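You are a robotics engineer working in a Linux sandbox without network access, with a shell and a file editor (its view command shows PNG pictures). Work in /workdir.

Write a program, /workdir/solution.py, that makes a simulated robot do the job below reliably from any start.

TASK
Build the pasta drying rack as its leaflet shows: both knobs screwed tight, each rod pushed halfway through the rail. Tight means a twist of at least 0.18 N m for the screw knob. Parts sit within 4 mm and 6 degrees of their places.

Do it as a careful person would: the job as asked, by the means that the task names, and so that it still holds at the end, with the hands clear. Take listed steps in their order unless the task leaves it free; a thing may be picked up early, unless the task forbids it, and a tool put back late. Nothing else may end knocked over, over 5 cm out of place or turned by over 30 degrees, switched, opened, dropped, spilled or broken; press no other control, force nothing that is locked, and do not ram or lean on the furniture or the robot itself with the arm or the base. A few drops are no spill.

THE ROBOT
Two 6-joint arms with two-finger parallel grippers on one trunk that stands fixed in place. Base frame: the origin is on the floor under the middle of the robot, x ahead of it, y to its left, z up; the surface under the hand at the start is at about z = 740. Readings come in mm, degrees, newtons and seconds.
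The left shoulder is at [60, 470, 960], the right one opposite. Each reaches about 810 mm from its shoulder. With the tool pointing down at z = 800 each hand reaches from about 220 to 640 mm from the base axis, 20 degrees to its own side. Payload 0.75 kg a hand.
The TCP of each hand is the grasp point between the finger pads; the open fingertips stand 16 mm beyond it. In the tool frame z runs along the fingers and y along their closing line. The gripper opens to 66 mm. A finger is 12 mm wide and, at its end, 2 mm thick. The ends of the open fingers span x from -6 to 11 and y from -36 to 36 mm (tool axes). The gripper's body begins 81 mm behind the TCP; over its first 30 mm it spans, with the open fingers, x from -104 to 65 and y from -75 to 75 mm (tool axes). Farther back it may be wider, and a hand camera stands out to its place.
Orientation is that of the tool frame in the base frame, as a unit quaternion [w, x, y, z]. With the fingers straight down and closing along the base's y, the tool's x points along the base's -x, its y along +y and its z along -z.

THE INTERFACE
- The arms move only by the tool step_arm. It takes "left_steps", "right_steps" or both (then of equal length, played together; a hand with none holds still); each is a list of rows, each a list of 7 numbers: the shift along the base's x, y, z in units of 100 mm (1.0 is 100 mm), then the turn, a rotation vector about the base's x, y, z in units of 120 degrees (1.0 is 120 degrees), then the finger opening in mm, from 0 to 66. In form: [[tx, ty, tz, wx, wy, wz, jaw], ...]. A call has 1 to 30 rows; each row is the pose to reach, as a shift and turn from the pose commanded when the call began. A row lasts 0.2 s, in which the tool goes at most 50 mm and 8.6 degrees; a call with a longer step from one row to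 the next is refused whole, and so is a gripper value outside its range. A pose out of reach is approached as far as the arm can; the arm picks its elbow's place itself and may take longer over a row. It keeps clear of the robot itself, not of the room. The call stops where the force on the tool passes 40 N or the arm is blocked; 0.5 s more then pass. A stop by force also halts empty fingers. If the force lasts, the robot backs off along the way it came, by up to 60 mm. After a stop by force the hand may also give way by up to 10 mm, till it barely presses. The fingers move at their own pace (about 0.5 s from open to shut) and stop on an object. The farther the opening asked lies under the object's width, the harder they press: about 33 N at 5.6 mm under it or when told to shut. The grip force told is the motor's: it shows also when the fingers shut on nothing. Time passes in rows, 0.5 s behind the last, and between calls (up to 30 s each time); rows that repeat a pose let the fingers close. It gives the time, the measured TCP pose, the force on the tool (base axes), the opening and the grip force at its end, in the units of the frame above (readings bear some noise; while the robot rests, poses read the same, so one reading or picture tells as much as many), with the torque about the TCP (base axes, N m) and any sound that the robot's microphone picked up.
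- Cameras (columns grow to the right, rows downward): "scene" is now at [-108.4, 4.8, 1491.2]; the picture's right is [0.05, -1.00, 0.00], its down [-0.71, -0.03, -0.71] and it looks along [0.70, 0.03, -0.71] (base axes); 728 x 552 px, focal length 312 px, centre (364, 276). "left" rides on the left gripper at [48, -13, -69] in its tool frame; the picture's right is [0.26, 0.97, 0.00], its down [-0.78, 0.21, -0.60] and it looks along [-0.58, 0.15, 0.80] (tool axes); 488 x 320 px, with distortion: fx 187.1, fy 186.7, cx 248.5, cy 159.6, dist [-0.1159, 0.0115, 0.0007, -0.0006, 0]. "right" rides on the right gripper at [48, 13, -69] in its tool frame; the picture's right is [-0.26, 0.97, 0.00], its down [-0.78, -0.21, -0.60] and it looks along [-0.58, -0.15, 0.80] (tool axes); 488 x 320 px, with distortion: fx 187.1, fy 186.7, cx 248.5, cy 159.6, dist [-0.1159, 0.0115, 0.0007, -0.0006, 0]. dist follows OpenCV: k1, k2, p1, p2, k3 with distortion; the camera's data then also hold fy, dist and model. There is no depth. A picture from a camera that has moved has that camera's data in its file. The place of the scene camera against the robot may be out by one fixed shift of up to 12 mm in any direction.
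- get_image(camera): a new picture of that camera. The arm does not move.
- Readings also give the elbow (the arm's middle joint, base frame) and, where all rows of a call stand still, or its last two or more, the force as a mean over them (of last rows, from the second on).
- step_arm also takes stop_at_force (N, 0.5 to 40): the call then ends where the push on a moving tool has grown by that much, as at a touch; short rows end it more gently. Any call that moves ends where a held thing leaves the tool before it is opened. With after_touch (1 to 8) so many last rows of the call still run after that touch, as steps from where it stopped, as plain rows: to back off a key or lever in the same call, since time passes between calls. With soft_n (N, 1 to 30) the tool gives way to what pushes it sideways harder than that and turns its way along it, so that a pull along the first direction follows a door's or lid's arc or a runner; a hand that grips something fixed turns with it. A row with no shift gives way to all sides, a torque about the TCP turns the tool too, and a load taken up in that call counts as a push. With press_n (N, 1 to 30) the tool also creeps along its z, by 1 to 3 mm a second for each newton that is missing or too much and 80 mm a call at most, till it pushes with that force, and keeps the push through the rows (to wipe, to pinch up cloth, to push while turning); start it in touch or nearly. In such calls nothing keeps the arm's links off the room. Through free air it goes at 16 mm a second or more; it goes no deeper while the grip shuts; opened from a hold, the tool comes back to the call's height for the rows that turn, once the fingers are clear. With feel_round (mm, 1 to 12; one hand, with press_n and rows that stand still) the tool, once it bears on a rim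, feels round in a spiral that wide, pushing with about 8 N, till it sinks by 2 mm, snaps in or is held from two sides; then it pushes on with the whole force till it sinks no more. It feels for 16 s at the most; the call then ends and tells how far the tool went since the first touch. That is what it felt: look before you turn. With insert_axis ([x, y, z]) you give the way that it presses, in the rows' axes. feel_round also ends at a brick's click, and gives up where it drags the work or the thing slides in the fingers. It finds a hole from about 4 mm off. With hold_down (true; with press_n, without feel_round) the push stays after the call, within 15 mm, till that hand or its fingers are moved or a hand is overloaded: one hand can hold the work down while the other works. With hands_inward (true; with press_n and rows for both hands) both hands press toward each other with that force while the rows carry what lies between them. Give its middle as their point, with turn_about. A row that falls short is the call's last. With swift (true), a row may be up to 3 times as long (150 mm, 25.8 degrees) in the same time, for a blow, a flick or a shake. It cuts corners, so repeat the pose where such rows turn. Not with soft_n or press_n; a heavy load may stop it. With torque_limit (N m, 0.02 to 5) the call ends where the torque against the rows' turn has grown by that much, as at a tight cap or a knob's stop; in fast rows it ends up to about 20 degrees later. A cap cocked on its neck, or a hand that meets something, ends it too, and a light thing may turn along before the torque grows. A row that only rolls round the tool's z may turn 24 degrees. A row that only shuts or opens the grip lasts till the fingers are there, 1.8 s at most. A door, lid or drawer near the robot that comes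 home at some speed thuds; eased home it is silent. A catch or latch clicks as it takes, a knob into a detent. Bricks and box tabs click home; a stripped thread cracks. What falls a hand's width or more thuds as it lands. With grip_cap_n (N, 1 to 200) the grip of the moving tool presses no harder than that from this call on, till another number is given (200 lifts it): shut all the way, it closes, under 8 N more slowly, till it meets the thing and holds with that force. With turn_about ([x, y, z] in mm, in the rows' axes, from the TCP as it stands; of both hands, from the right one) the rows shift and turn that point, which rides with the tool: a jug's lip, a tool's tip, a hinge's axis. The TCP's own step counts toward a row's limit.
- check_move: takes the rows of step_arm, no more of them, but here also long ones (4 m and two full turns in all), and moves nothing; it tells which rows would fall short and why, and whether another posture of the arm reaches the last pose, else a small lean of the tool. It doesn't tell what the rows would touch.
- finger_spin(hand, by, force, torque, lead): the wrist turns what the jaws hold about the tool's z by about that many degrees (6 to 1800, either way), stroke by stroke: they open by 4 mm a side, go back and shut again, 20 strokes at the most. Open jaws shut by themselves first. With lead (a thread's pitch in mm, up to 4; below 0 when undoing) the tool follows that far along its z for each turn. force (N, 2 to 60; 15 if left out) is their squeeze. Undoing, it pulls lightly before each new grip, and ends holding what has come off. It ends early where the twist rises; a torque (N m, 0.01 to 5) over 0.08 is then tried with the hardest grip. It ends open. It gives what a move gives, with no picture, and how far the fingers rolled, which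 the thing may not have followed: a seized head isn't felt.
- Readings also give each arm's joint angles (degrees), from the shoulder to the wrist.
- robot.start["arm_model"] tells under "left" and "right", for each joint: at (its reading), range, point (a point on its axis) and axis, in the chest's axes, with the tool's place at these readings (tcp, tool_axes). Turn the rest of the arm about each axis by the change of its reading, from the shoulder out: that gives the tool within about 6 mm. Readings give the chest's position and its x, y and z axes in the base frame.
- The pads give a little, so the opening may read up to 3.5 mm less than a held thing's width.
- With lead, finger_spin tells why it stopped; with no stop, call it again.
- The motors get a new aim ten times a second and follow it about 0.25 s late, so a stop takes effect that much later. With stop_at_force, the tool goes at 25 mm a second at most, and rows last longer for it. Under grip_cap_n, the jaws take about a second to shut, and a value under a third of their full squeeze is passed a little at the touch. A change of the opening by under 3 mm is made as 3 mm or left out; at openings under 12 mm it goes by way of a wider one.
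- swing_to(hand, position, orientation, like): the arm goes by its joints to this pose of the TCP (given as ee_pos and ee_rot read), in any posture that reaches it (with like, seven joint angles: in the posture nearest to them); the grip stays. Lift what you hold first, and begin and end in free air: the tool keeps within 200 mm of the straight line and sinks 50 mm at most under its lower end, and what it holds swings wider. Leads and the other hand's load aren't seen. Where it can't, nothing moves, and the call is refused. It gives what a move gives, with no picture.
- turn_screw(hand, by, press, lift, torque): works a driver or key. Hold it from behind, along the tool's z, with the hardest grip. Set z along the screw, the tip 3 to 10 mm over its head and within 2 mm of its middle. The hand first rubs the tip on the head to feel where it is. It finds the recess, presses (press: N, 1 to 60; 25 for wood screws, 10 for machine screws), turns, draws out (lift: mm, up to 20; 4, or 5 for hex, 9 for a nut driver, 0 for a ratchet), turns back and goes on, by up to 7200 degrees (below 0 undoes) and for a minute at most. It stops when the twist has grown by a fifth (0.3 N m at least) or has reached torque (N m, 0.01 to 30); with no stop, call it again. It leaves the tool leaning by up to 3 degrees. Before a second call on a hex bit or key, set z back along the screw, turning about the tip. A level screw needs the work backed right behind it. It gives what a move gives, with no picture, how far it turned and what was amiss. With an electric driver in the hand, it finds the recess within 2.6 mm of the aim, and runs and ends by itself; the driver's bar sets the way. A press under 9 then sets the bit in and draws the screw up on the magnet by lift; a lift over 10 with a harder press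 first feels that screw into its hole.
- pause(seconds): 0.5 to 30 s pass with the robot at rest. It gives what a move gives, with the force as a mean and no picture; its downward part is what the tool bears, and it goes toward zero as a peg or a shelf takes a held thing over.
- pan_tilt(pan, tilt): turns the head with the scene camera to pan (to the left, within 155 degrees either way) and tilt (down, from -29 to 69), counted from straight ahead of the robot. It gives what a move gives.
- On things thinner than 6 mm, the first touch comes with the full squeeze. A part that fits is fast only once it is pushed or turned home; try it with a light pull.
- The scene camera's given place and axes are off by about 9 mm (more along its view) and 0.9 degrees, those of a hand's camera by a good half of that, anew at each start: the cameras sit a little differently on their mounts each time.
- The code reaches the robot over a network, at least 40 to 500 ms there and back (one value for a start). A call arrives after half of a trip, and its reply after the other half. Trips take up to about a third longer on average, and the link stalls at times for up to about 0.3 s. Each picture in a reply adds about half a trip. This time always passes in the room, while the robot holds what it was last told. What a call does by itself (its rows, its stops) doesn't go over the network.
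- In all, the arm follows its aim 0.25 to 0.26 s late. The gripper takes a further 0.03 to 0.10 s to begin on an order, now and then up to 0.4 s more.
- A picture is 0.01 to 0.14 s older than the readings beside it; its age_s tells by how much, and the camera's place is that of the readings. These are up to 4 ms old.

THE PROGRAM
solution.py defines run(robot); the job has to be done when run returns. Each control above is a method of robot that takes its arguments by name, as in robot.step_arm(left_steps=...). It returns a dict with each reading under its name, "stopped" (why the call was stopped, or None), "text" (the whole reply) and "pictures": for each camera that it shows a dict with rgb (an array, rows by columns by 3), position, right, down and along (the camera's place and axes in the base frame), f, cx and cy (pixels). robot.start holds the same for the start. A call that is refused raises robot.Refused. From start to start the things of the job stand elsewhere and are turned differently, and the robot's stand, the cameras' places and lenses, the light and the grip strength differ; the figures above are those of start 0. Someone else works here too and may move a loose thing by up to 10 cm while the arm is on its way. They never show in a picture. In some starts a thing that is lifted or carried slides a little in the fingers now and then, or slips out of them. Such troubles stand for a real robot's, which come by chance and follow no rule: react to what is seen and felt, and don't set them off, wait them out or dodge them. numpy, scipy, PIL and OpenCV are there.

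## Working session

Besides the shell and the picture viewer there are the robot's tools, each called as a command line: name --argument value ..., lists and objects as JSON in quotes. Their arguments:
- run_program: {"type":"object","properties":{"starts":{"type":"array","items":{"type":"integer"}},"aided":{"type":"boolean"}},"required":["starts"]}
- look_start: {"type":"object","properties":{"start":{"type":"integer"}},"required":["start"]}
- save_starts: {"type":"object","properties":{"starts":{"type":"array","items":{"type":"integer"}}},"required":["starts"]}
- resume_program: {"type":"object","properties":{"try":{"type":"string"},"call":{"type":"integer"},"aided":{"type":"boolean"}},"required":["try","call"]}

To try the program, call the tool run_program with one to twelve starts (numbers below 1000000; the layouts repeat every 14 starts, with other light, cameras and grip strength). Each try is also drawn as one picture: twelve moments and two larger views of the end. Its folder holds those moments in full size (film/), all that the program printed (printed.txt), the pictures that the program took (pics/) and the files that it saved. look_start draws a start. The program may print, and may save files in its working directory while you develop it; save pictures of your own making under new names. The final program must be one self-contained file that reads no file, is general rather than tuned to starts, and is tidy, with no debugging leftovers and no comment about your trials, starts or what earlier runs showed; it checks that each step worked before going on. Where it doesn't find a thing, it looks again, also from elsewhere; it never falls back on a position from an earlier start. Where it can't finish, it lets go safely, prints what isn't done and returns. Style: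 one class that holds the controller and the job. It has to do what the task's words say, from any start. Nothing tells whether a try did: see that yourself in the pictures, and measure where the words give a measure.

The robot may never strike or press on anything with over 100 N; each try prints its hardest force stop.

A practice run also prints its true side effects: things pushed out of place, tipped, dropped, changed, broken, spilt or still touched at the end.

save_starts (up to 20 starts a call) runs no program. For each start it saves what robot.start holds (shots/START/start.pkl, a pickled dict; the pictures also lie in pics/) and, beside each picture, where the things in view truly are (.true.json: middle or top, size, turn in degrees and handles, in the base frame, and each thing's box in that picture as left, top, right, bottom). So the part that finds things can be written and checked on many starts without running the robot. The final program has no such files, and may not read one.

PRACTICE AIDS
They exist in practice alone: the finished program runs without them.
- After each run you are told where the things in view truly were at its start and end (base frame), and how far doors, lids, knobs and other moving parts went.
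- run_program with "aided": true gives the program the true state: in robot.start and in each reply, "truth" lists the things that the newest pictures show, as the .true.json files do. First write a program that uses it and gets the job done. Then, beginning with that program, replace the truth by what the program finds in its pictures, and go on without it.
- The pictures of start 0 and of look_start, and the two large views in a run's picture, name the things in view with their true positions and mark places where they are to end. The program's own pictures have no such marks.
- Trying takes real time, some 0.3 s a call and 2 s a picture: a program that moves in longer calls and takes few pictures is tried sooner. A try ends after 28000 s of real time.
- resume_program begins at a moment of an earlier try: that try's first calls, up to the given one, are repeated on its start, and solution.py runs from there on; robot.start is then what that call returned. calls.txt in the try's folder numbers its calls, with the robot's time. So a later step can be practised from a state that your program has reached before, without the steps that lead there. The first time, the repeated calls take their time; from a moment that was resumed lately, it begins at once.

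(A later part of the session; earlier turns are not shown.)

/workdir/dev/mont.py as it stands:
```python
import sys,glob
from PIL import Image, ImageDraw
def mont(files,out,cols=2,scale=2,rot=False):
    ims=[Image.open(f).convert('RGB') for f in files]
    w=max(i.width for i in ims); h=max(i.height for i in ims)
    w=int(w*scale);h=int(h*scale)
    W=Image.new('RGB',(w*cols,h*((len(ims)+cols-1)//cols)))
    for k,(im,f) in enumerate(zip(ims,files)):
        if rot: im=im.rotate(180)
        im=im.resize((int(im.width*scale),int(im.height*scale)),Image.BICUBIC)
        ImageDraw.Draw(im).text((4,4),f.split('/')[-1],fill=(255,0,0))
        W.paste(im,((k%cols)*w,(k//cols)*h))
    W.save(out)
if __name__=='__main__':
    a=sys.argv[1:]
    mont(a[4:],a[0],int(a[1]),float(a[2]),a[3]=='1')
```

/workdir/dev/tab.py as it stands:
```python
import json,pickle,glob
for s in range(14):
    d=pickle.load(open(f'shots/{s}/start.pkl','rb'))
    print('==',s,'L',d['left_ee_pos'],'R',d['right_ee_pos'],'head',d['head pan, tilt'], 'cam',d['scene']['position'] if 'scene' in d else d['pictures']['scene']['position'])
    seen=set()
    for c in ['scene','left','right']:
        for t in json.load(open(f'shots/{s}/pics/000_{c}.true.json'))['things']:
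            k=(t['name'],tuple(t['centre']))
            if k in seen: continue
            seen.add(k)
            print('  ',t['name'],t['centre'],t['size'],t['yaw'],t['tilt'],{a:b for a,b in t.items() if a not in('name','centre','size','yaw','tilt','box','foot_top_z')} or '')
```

View /workdir/dev/m.png

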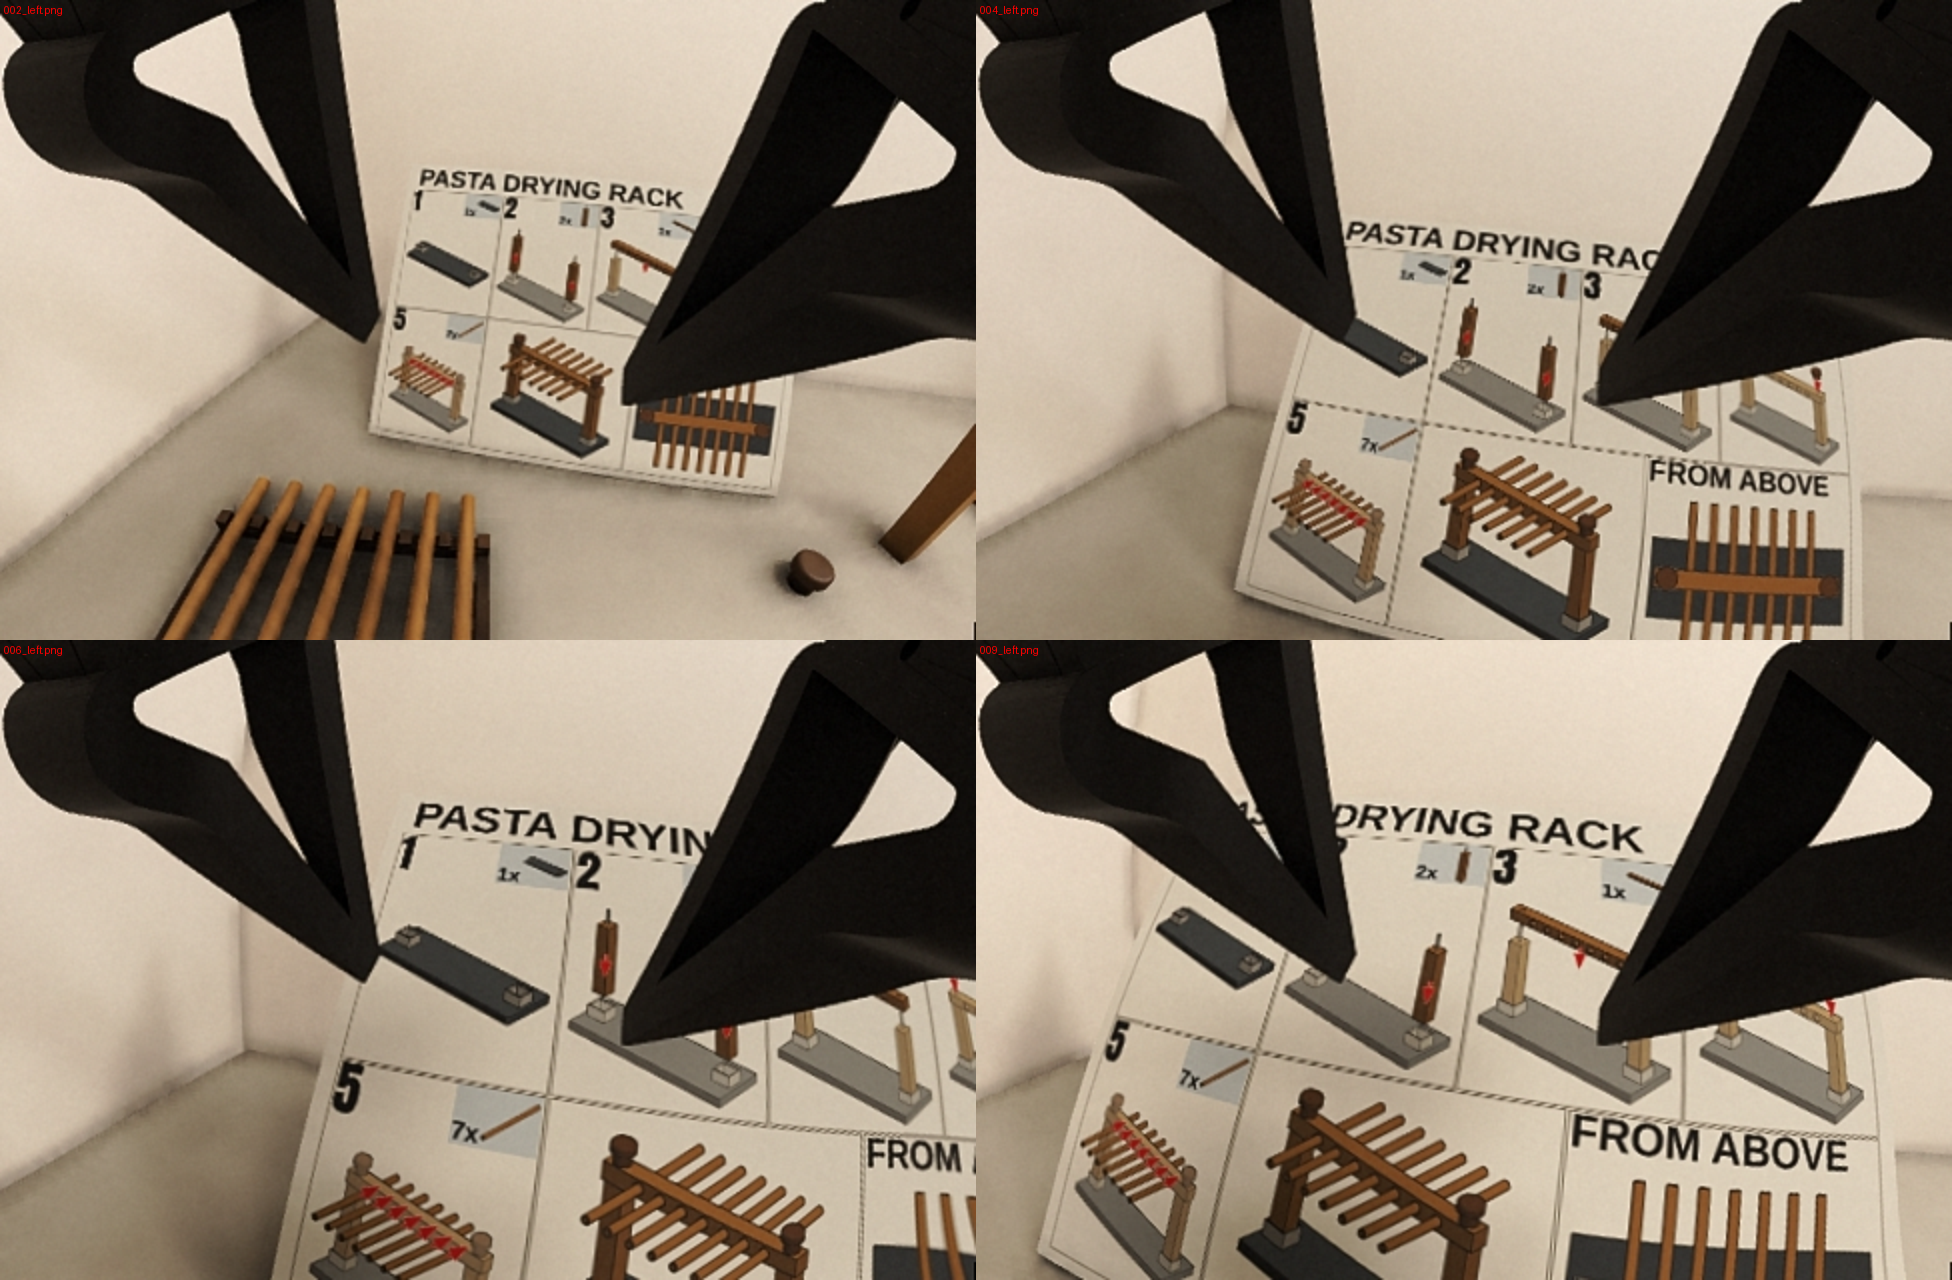

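View /workdir/dev/m2.png

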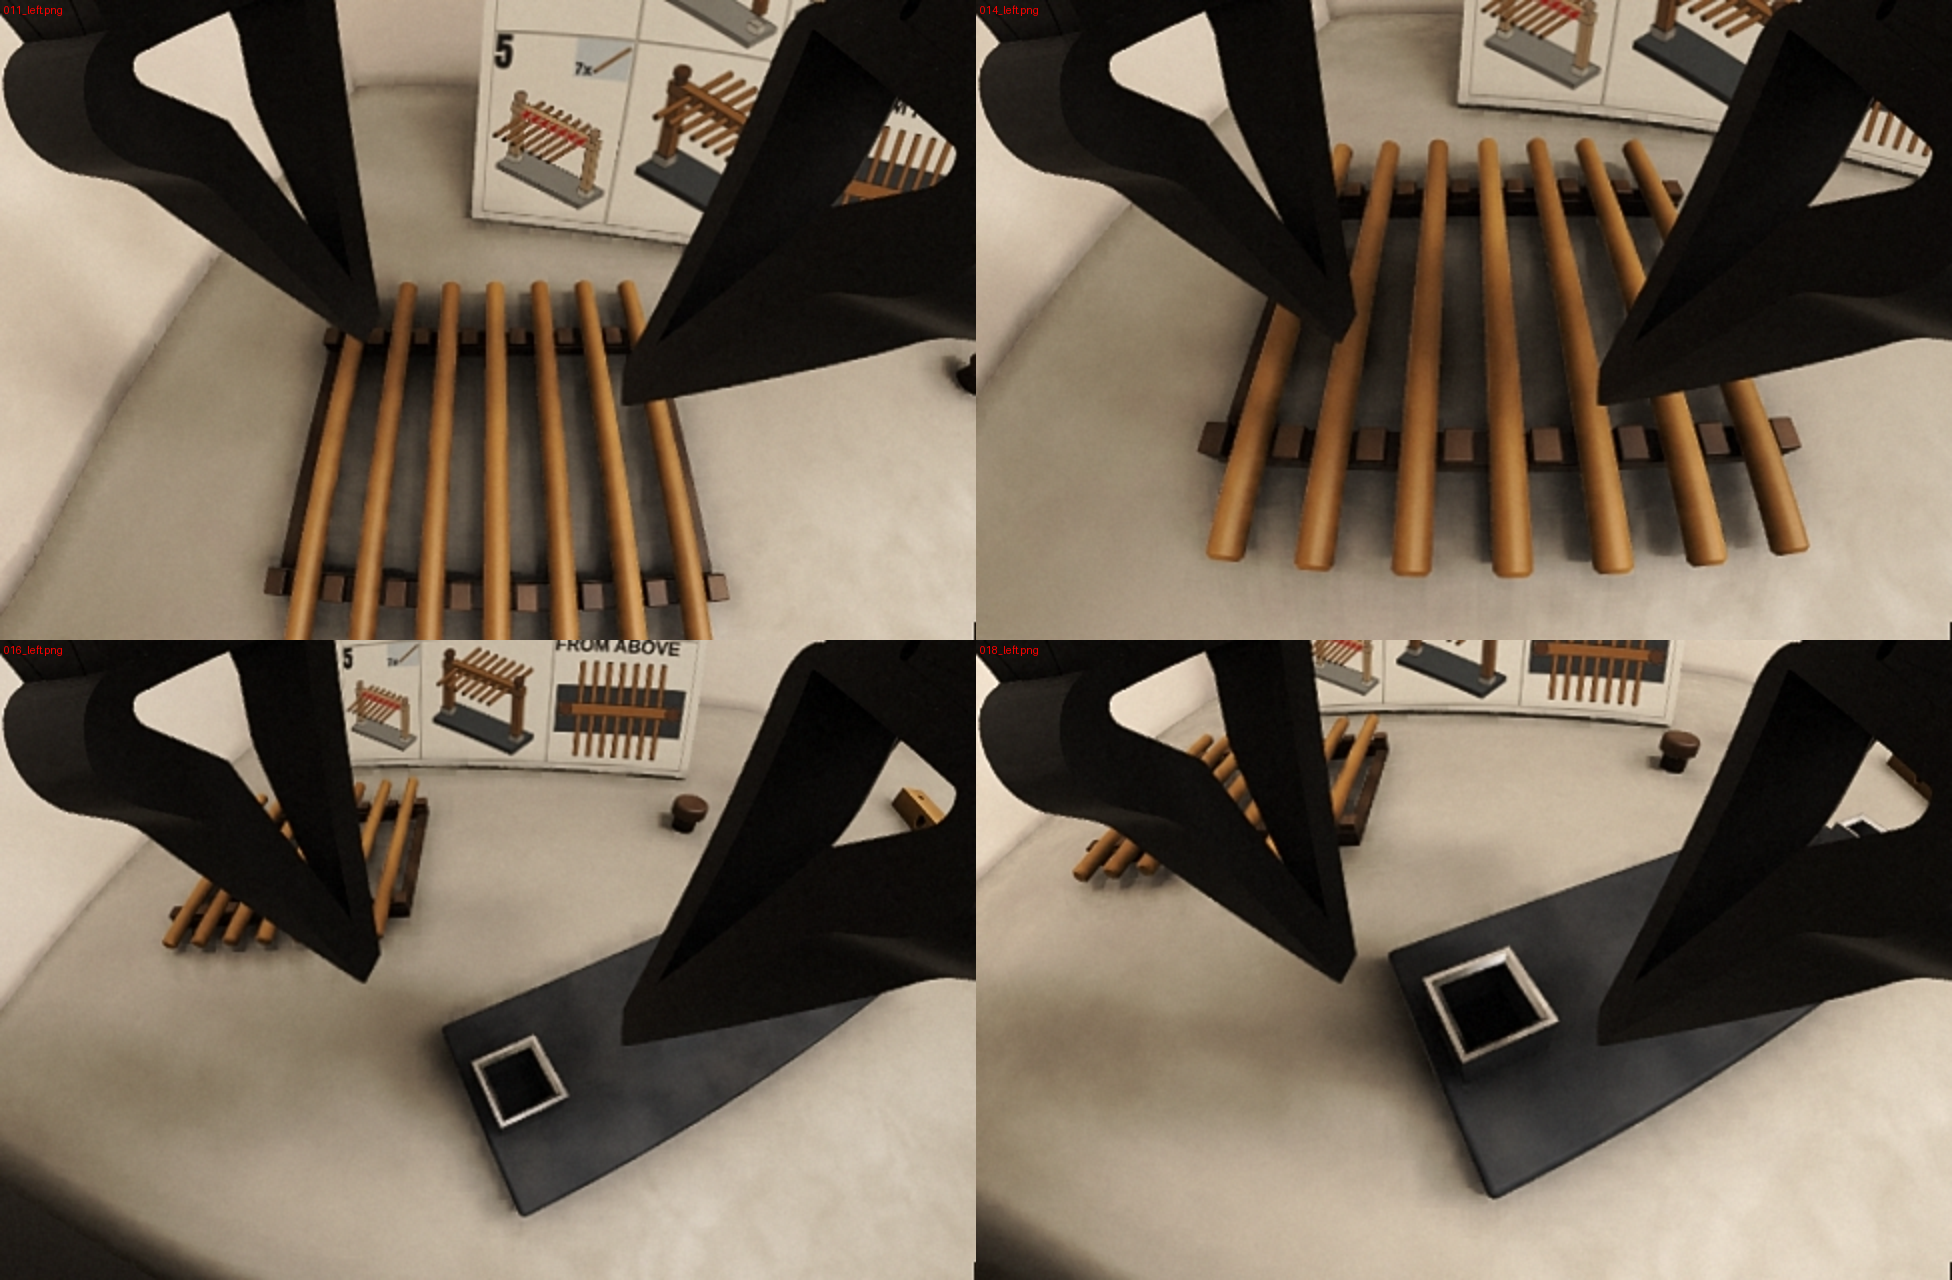

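View /workdir/dev/m3.png

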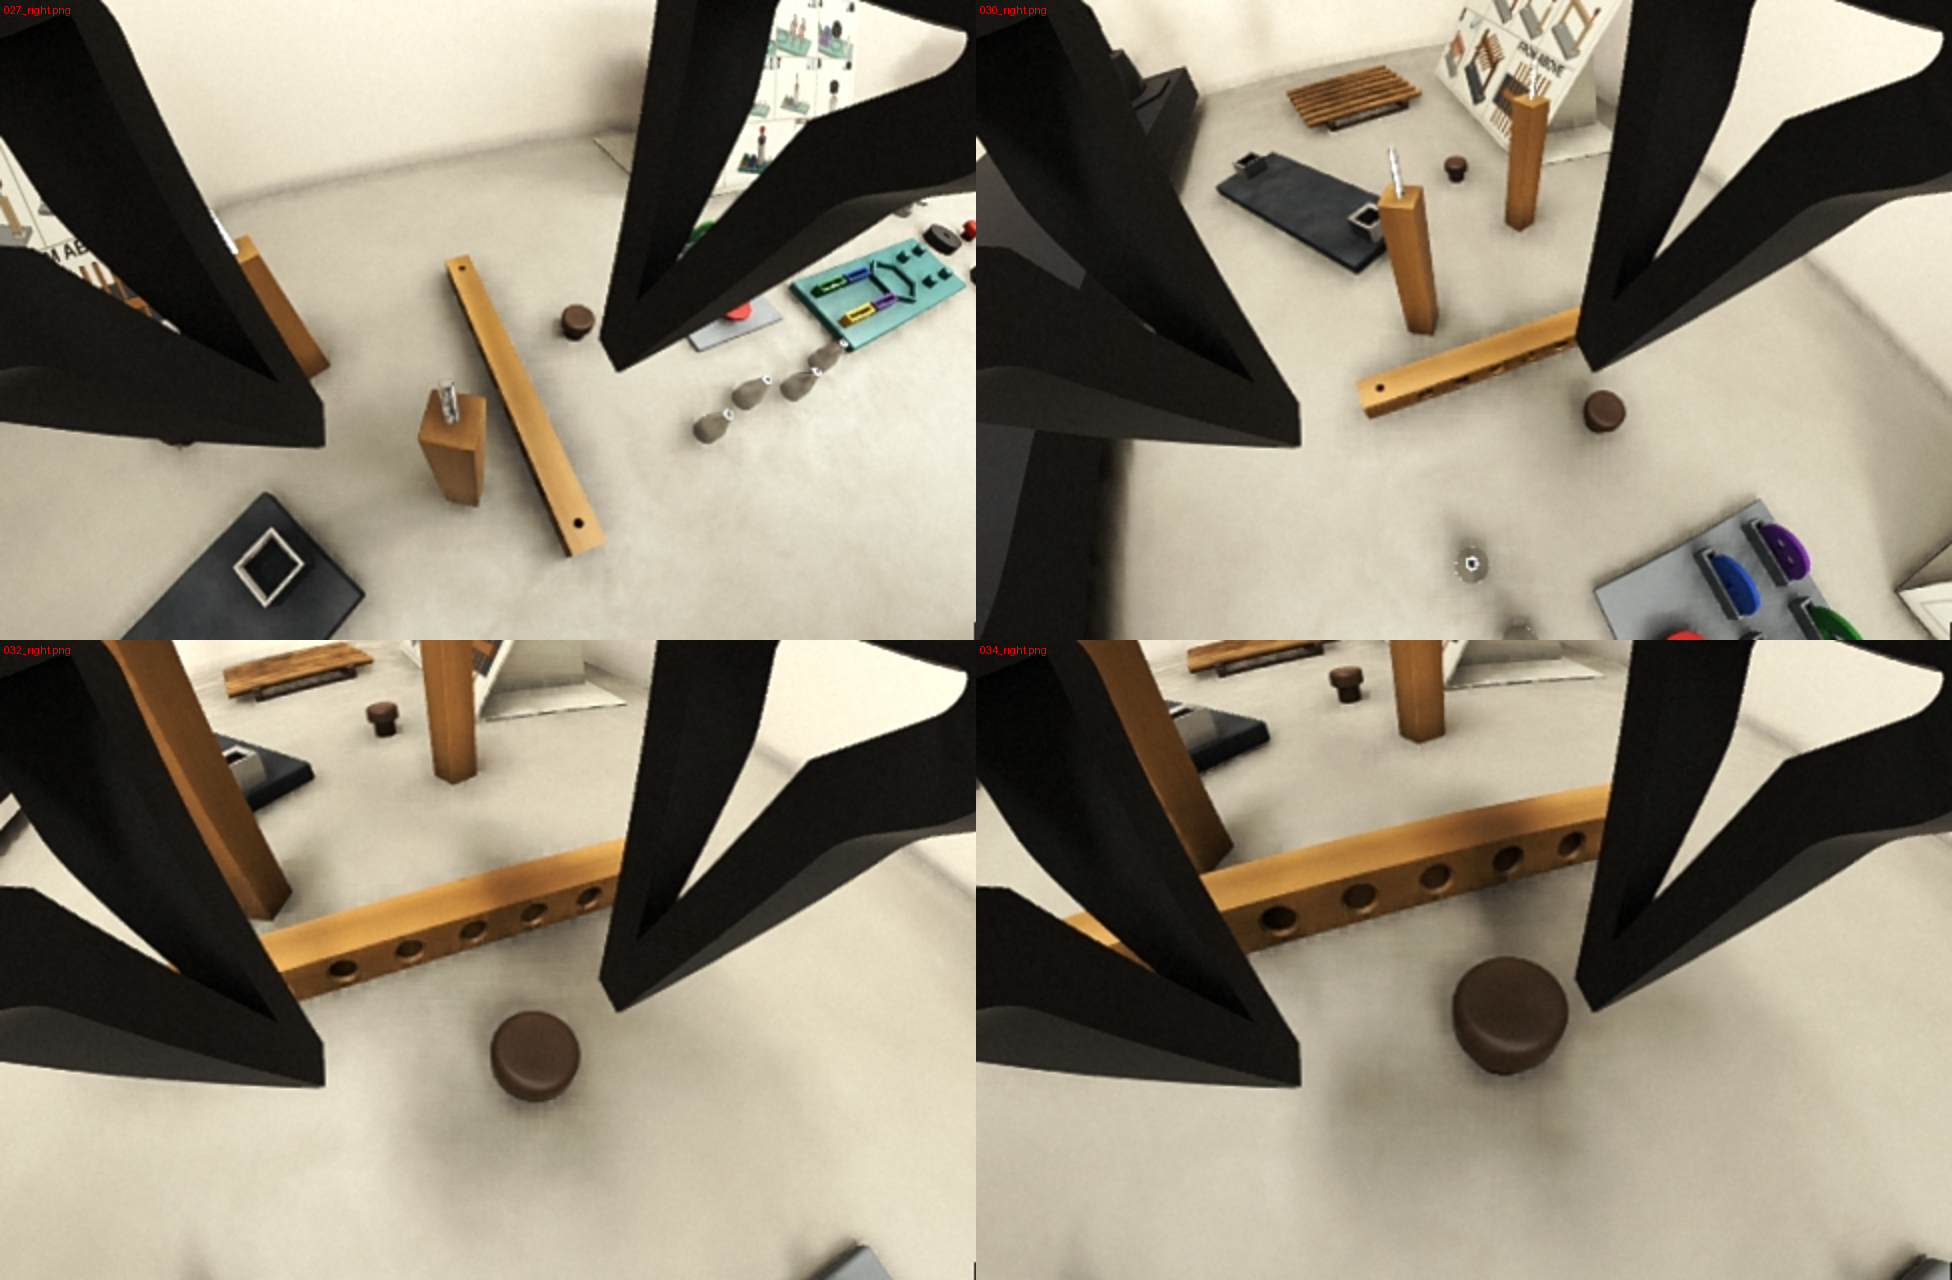

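```bash
cd /workdir
cat > dev/kin.py <<'E'
import numpy as np
from scipy.spatial.transform import Rotation as Rot
def rv(v): return Rot.from_rotvec(np.radians(v)).as_matrix()
def torv(R): return np.degrees(Rot.from_matrix(R).as_rotvec())
def q2R(q): return Rot.from_quat([q[1],q[2],q[3],q[0]]).as_matrix()
def R2q(R):
    q=Rot.from_matrix(R).as_quat(); return [float(q[3]),float(q[0]),float(q[1]),float(q[2])]
DOWN=np.diag([-1.,1,-1])
def down(yaw=0,pitch=0): return rv([0,0,yaw])@rv([0,-pitch,0])@DOWN
LT=199.7
T0=np.array([[0,0,1.],[0,1,0],[-1,0,0]])  # tool axes when pointing +x
def fk(h,q,jac=False):
    s=1 if h=='right' else -1
    p=np.array([60,-470.*s,960]); R=np.eye(3); P=[];A=[]
    for ax,off,a in (([0,0,s],[0,0,0],q[0]),([0,1,0],[0,0,0],q[1]),([0,1,0],[59.55,0,300],q[2]-90),([s,0,0],[200,0,0],q[3]),([0,1,0],[100,0,0],q[4]),([s,0,0],[0,0,0],q[5])):
        p=p+R@np.array(off,float); P.append(p); A.append(R@np.array(ax,float)); R=R@rv(np.array(ax,float)*a)
    p=p+R@np.array([LT,0,0]); R=R@T0
    if not jac: return p,R
    J=np.array([np.r_[np.cross(a,p-o)*np.pi/180,a] for a,o in zip(A,P)]).T
    return p,R,J,P
def ik(h,p,R,q0):
    q=np.array(q0,float)
    for i in range(30):
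        a,b,J,_=fk(h,q,True); e=np.r_[p-a,torv(R@b.T)]
        if np.abs(e).max()<1e-5: break
        d=np.linalg.lstsq(J,e,rcond=None)[0]; q+=d*min(1,20/np.abs(d).max())
    return q
def qr(r,h): return np.delete(np.array(r[h+'_joint angles']),2)
E
cat > dev/t1.py <<'E'
import pickle; from kin import *
for s in range(14):
    d=pickle.load(open(f'../shots/{s}/start.pkl','rb'))
    for h in('left','right'):
        q=np.delete(d['arm_model'][h]['at'],2)
        p,R,J,P=fk(h,q,True)
        print(s,h,(p-d[h+'_ee_pos']).round(1),torv(R@q2R(d[h+'_ee_rot']).T).round(2),(P[2]-d[h+'_elbow']).round(1),d['chest position'], d['pictures'][h]['f'],d['pictures'][h]['cx'],d['pictures'][h]['dist'][:2])
E
cd dev; python3 t1.py; pip list 2>/dev/null | head -40; free -g
```

```text
0 left [-0.2 -0.1  0.3] [ 0.04  0.11 -0.02] [-0.  -0.1 -0.1] [-0.0, -0.0, 960.0] 187.1 248.5 [-0.1159  0.0115]
0 right [ 0.   0.  -0.2] [0.02 0.16 0.01] [-0.3  0.2  0.3] [-0.0, -0.0, 960.0] 187.1 248.5 [-0.1159  0.0115]
1 left [ 0.1 -0.1  0.2] [-0.03 -0.01 -0.08] [ 0.1 -0.3  0.2] [-0.1, 0.1, 959.9] 187.1 248.5 [-0.1159  0.0115]
1 right [-0.2 -0.1  0.1] [-0.03  0.1   0.06] [-0.3  0.3  0. ] [-0.1, 0.1, 959.9] 187.1 248.5 [-0.1159  0.0115]
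2 left [-0.1 -0.  -0.1] [-0.   -0.02 -0.08] [-0.5  0.3  0. ] [-0.1, 0.1, 960.1] 187.1 248.5 [-0.1159  0.0115]
2 right [-0.1  0.  -0.1] [-0.07  0.08  0.05] [ 0.5  0.3 -0.2] [-0.1, 0.1, 960.1] 187.1 248.5 [-0.1159  0.0115]
3 left [ 0.1 -0.1  0.1] [-0.    0.1  -0.07] [ 0.4 -0.4  0.3] [-0.1, -0.2, 960.1] 187.1 248.5 [-0.1159  0.0115]
3 right [-0.3 -0.2  0. ] [-0.01  0.09  0.05] [-0.3  0.4  0.2] [-0.1, -0.2, 960.1] 187.1 248.5 [-0.1159  0.0115]
4 left [-0.1  0.   0.1] [-0.09  0.04 -0.06] [0.1 0.1 0. ] [0.1, -0.1, 959.9] 187.1 248.5 [-0.1159  0.0115]
4 right [-0.   0.   0.1] [0.   0.02 0.03] [0.4 0.7 0.2] [0.1, -0.1, 959.9] 187.1 248.5 [-0.1159  0.0115]
5 left [-0.2  0.1  0.1] [ 0.04  0.07 -0.09] [ 0.4 -0.  -0.3] [0.0, 0.0, 959.9] 187.1 248.5 [-0.1159  0.0115]
5 right [-0.4 -0.2  0.1] [0.11 0.03 0.07] [ 0.1 -0.4 -0.1] [0.0, 0.0, 959.9] 187.1 248.5 [-0.1159  0.0115]
6 left [-0.1  0.1  0.1] [-0.06  0.05 -0.03] [-0.3 -0.2  0.3] [-0.0, -0.0, 960.0] 187.1 248.5 [-0.1159  0.0115]
6 right [-0.  -0.   0.3] [-0.04  0.07  0.09] [ 0.5 -0.3 -0. ] [-0.0, -0.0, 960.0] 187.1 248.5 [-0.1159  0.0115]
7 left [-0.3 -0.1  0.1] [-0.02 -0.02 -0.01] [ 0.4 -0.1 -0.4] [0.2, -0.1, 960.0] 187.1 248.5 [-0.1159  0.0115]
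7 right [-0.1  0.  -0.2] [0.   0.08 0.06] [-0.3  0.4 -0.2] [0.2, -0.1, 960.0] 187.1 248.5 [-0.1159  0.0115]
8 left [-0.   0.  -0.1] [-0.07  0.12  0.01] [0.1 0.1 0.4] [-0.1, 0.0, 960.0] 187.1 248.5 [-0.1159  0.0115]
8 right [-0.2  0.1  0.2] [0.   0.08 0.01] [ 0.3  0.5 -0. ] [-0.1, 0.0, 960.0] 187.1 248.5 [-0.1159  0.0115]
9 left [ 0.  -0.2  0.1] [ 0.01  0.02 -0.1 ] [0.1 0.1 0.6] [-0.0, -0.1, 960.1] 187.1 248.5 [-0.1159  0.0115]
9 right [-0.  -0.2 -0. ] [-0.06  0.06 -0.03] [-0.2 -0.4  0.2] [-0.0, -0.1, 960.1] 187.1 248.5 [-0.1159  0.0115]
10 left [-0.2  0.  -0. ] [ 0.05 -0.01 -0.03] [ 0.5  0.5 -0.4] [-0.1, -0.0, 959.9] 187.1 248.5 [-0.1159  0.0115]
10 right [-0.1  0.2  0.3] [0.01 0.06 0.02] [ 0.3 -0.2 -0.4] [-0.1, -0.0, 959.9] 187.1 248.5 [-0.1159  0.0115]
11 left [-0.1 -0.1  0.1] [-0.01  0.12 -0.09] [ 0.4  0.5 -0. ] [-0.1, -0.1, 960.0] 187.1 248.5 [-0.1159  0.0115]
11 right [-0.1  0.1  0. ] [0.   0.05 0.08] [ 0.5 -0.  -0.6] [-0.1, -0.1, 960.0] 187.1 248.5 [-0.1159  0.0115]
12 left [-0.1 -0.2 -0.1] [ 0.    0.14 -0.02] [-0.3 -0.2 -0. ] [-0.0, -0.1, 960.0] 187.1 248.5 [-0.1159  0.0115]
12 right [-0.2 -0.2 -0.1] [ 0.03  0.08 -0.01] [ 0.3 -0.4 -0.2] [-0.0, -0.1, 960.0] 187.1 248.5 [-0.1159  0.0115]
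13 left [ 0.1 -0.1  0. ] [-0.01  0.04 -0.04] [ 0.   0.1 -0.6] [0.1, -0.2, 959.9] 187.1 248.5 [-0.1159  0.0115]
13 right [-0.3 -0.4  0. ] [-0.09  0.05 -0.02] [ 0.   0.4 -0.2] [0.1, -0.2, 959.9] 187.1 248.5 [-0.1159  0.0115]
               total        used        free      shared  buff/cache   available
Mem:               3           0           3           0           0           3
Swap:              0           0           0
```

```bash
cd /workdir; cat dev/kin.py > solution.py; cat >> solution.py <<'E'
import pickle
def run(robot):
    log=[]
    for h,p0 in (('left',[420,250,1000]),('right',[330,-330,1050])):
        R0=down(0,10)
        r=robot.swing_to(hand=h,position=p0,orientation=R2q(R0))
        print(r['text'])
        qc=ik(h,np.array(p0,float),R0,qr(r,h)); q0=qc.copy()
        def go(qs,tag,**kw):
            nonlocal qc
            p,R=fk(h,qc); rows=[]
            for q in qs:
                a,b=fk(h,q); rows.append([*map(float,(a-p)/100),*map(float,torv(b@R.T)/120),66.])
            r=robot.step_arm(**{h+'_steps':rows},**kw); qc=np.array(qs[-1])
            log.append(dict(h=h,tag=tag,qc=qc.copy(),r={k:v for k,v in r.items() if k not in('pictures','truth','text')}))
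        go([q0]*3,'start')
        for j in range(6):
            e=np.eye(6)[j]
            for a in ([.3,.6,.9,1.2,1.5,2,3,3.2,3.4,3,2.6,2.2,1.8,1.4,1,0,-.2,-.4,0] if h=='left' else [1,2,3,2,1,0,-1,0]):
                go([q0+a*e]*3,j)
        for k in range(6):
            r=robot.pause(seconds=1); log.append(dict(h=h,tag='pause',qc=qc.copy(),r={k:v for k,v in r.items() if k not in('pictures','truth','text')}))
    pickle.dump(log,open('log.pkl','wb'))
E
```

```text
(no output)
```

run_program --starts '[0]'

```text
start 0: the program ran to its end; ended at 221 s after 178 calls; force stops 0; side effects: none; picture: runs/004_start0/film.png
truly, at the start (base frame, mm): slate base middle [381.0, 98.0, 760.0], turned 124.0 degrees; square post middle [473.0, -149.0, 832.0], turned -120.0 degrees; square post middle [626.0, -43.0, 832.0], turned -69.0 degrees; drilled rail middle [549.0, -213.0, 752.0], turned -179.0 degrees; drying rod middle [476.0, 519.0, 758.0], turned -80.0 degrees; drying rod middle [481.0, 489.0, 758.0], turned -80.0 degrees; drying rod middle [487.0, 460.0, 758.0], turned -80.0 degrees; drying rod middle [492.0, 430.0, 758.0], turned -80.0 degrees; drying rod middle [497.0, 401.0, 758.0], turned -80.0 degrees; drying rod middle [502.0, 371.0, 758.0], turned -80.0 degrees; drying rod middle [508.0, 342.0, 758.0], turned -80.0 degrees; screw knob middle [580.0, -296.0, 754.0], turned -12.0 degrees; screw knob middle [588.0, 80.0, 754.0], turned 60.0 degrees; icing nozzle middle [457.0, -525.0, 760.0], turned -90.0 degrees; cookie press caddy middle [500.0, -720.0, 754.0], turned -90.0 degrees; icing nozzle middle [445.0, -470.0, 760.0], turned -90.0 degrees
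truly, at the end (base frame, mm): slate base middle [381.0, 98.0, 760.0], turned 124.0 degrees; square post middle [473.0, -149.0, 832.0], turned -120.0 degrees; square post middle [626.0, -43.0, 832.0], turned -69.0 degrees; drilled rail middle [549.0, -213.0, 752.0], turned -179.0 degrees; drying rod middle [476.0, 519.0, 758.0], turned -80.0 degrees; drying rod middle [481.0, 489.0, 758.0], turned -80.0 degrees; drying rod middle [487.0, 460.0, 758.0], turned -80.0 degrees; drying rod middle [492.0, 430.0, 758.0], turned -80.0 degrees; drying rod middle [497.0, 401.0, 758.0], turned -80.0 degrees; drying rod middle [502.0, 371.0, 758.0], turned -80.0 degrees; drying rod middle [508.0, 342.0, 758.0], turned -80.0 degrees; screw knob middle [580.0, -296.0, 754.0], turned -12.0 degrees; screw knob middle [588.0, 80.0, 754.0], turned 60.0 degrees; rod rest middle [492.0, 432.0, 749.0], turned -80.0 degrees; icing nozzle middle [445.0, -360.0, 760.0], turned -90.0 degrees; icing nozzle middle [457.0, -415.0, 760.0], turned -90.0 degrees
time: 1.3
left_ee_pos: [419.7, 251.0, 998.4]
left_ee_rot: [0.083, 0.001, 0.997, 0.002]
left_wrist_force: [1.3, -0.5, 2.9]
left_wrist_torque: [0.09, 0.19, 0.03]
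left_gripper_width: 66.1
left_finger_force: 0.0
left_joint angles: [33.9, 7.6, 0.0, 92.8, -5.6, 72.0, 35.2]
left_elbow: [142.0, 415.0, 1249.2]
right_ee_pos: [384.9, -626.6, 942.0]
right_ee_rot: [-0.016, 0.0, 1.0, 0.007]
right_wrist_force: [0.9, 0.1, 0.8]
right_wrist_torque: [0.03, 0.14, 0.03]
right_gripper_width: 66.1
right_finger_force: 0.1
right_joint angles: [-25.7, 5.8, 0.0, 105.9, -0.1, 70.4, -25.6]
right_elbow: [141.0, -509.0, 1252.2]
chest position: [-0.0, -0.0, 960.0]
chest axes: [[1.0, 0.0, 0.0], [0.0, 1.0, 0.0], [0.0, 0.0, 1.0]]
head pan, tilt: [2.8, 45.1]
time: 151.9
left_ee_pos: [419.3, 250.6, 991.4]
left_ee_rot: [0.077, 0.0, 0.997, 0.007]
left_wrist_force: [0.0, -1.3, -0.3]
left_wrist_torque: [0.06, 0.1, 0.01]
left_gripper_width: 66.1
left_finger_force: 0.0
left_joint angles: [34.1, 8.3, 0.0, 93.2, -5.9, 71.7, 35.7]
left_elbow: [144.9, 412.9, 1248.2]
right_ee_pos: [332.7, -329.3, 1041.4]
right_ee_rot: [0.073, 0.001, 0.997, -0.006]
right_wrist_force: [6.5, 3.8, 1.3]
right_wrist_torque: [0.11, -0.13, 0.04]
right_gripper_width: 66.1
right_finger_force: 0.1
right_joint angles: [30.5, -14.3, 0.0, 109.3, -4.9, 78.0, 31.3]
right_elbow: [46.1, -478.0, 1265.0]
chest position: [-0.0, -0.0, 960.0]
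chest axes: [[1.0, 0.0, 0.0], [0.0, 1.0, 0.0], [0.0, 0.0, 1.0]]
head pan, tilt: [2.8, 45.1]
```

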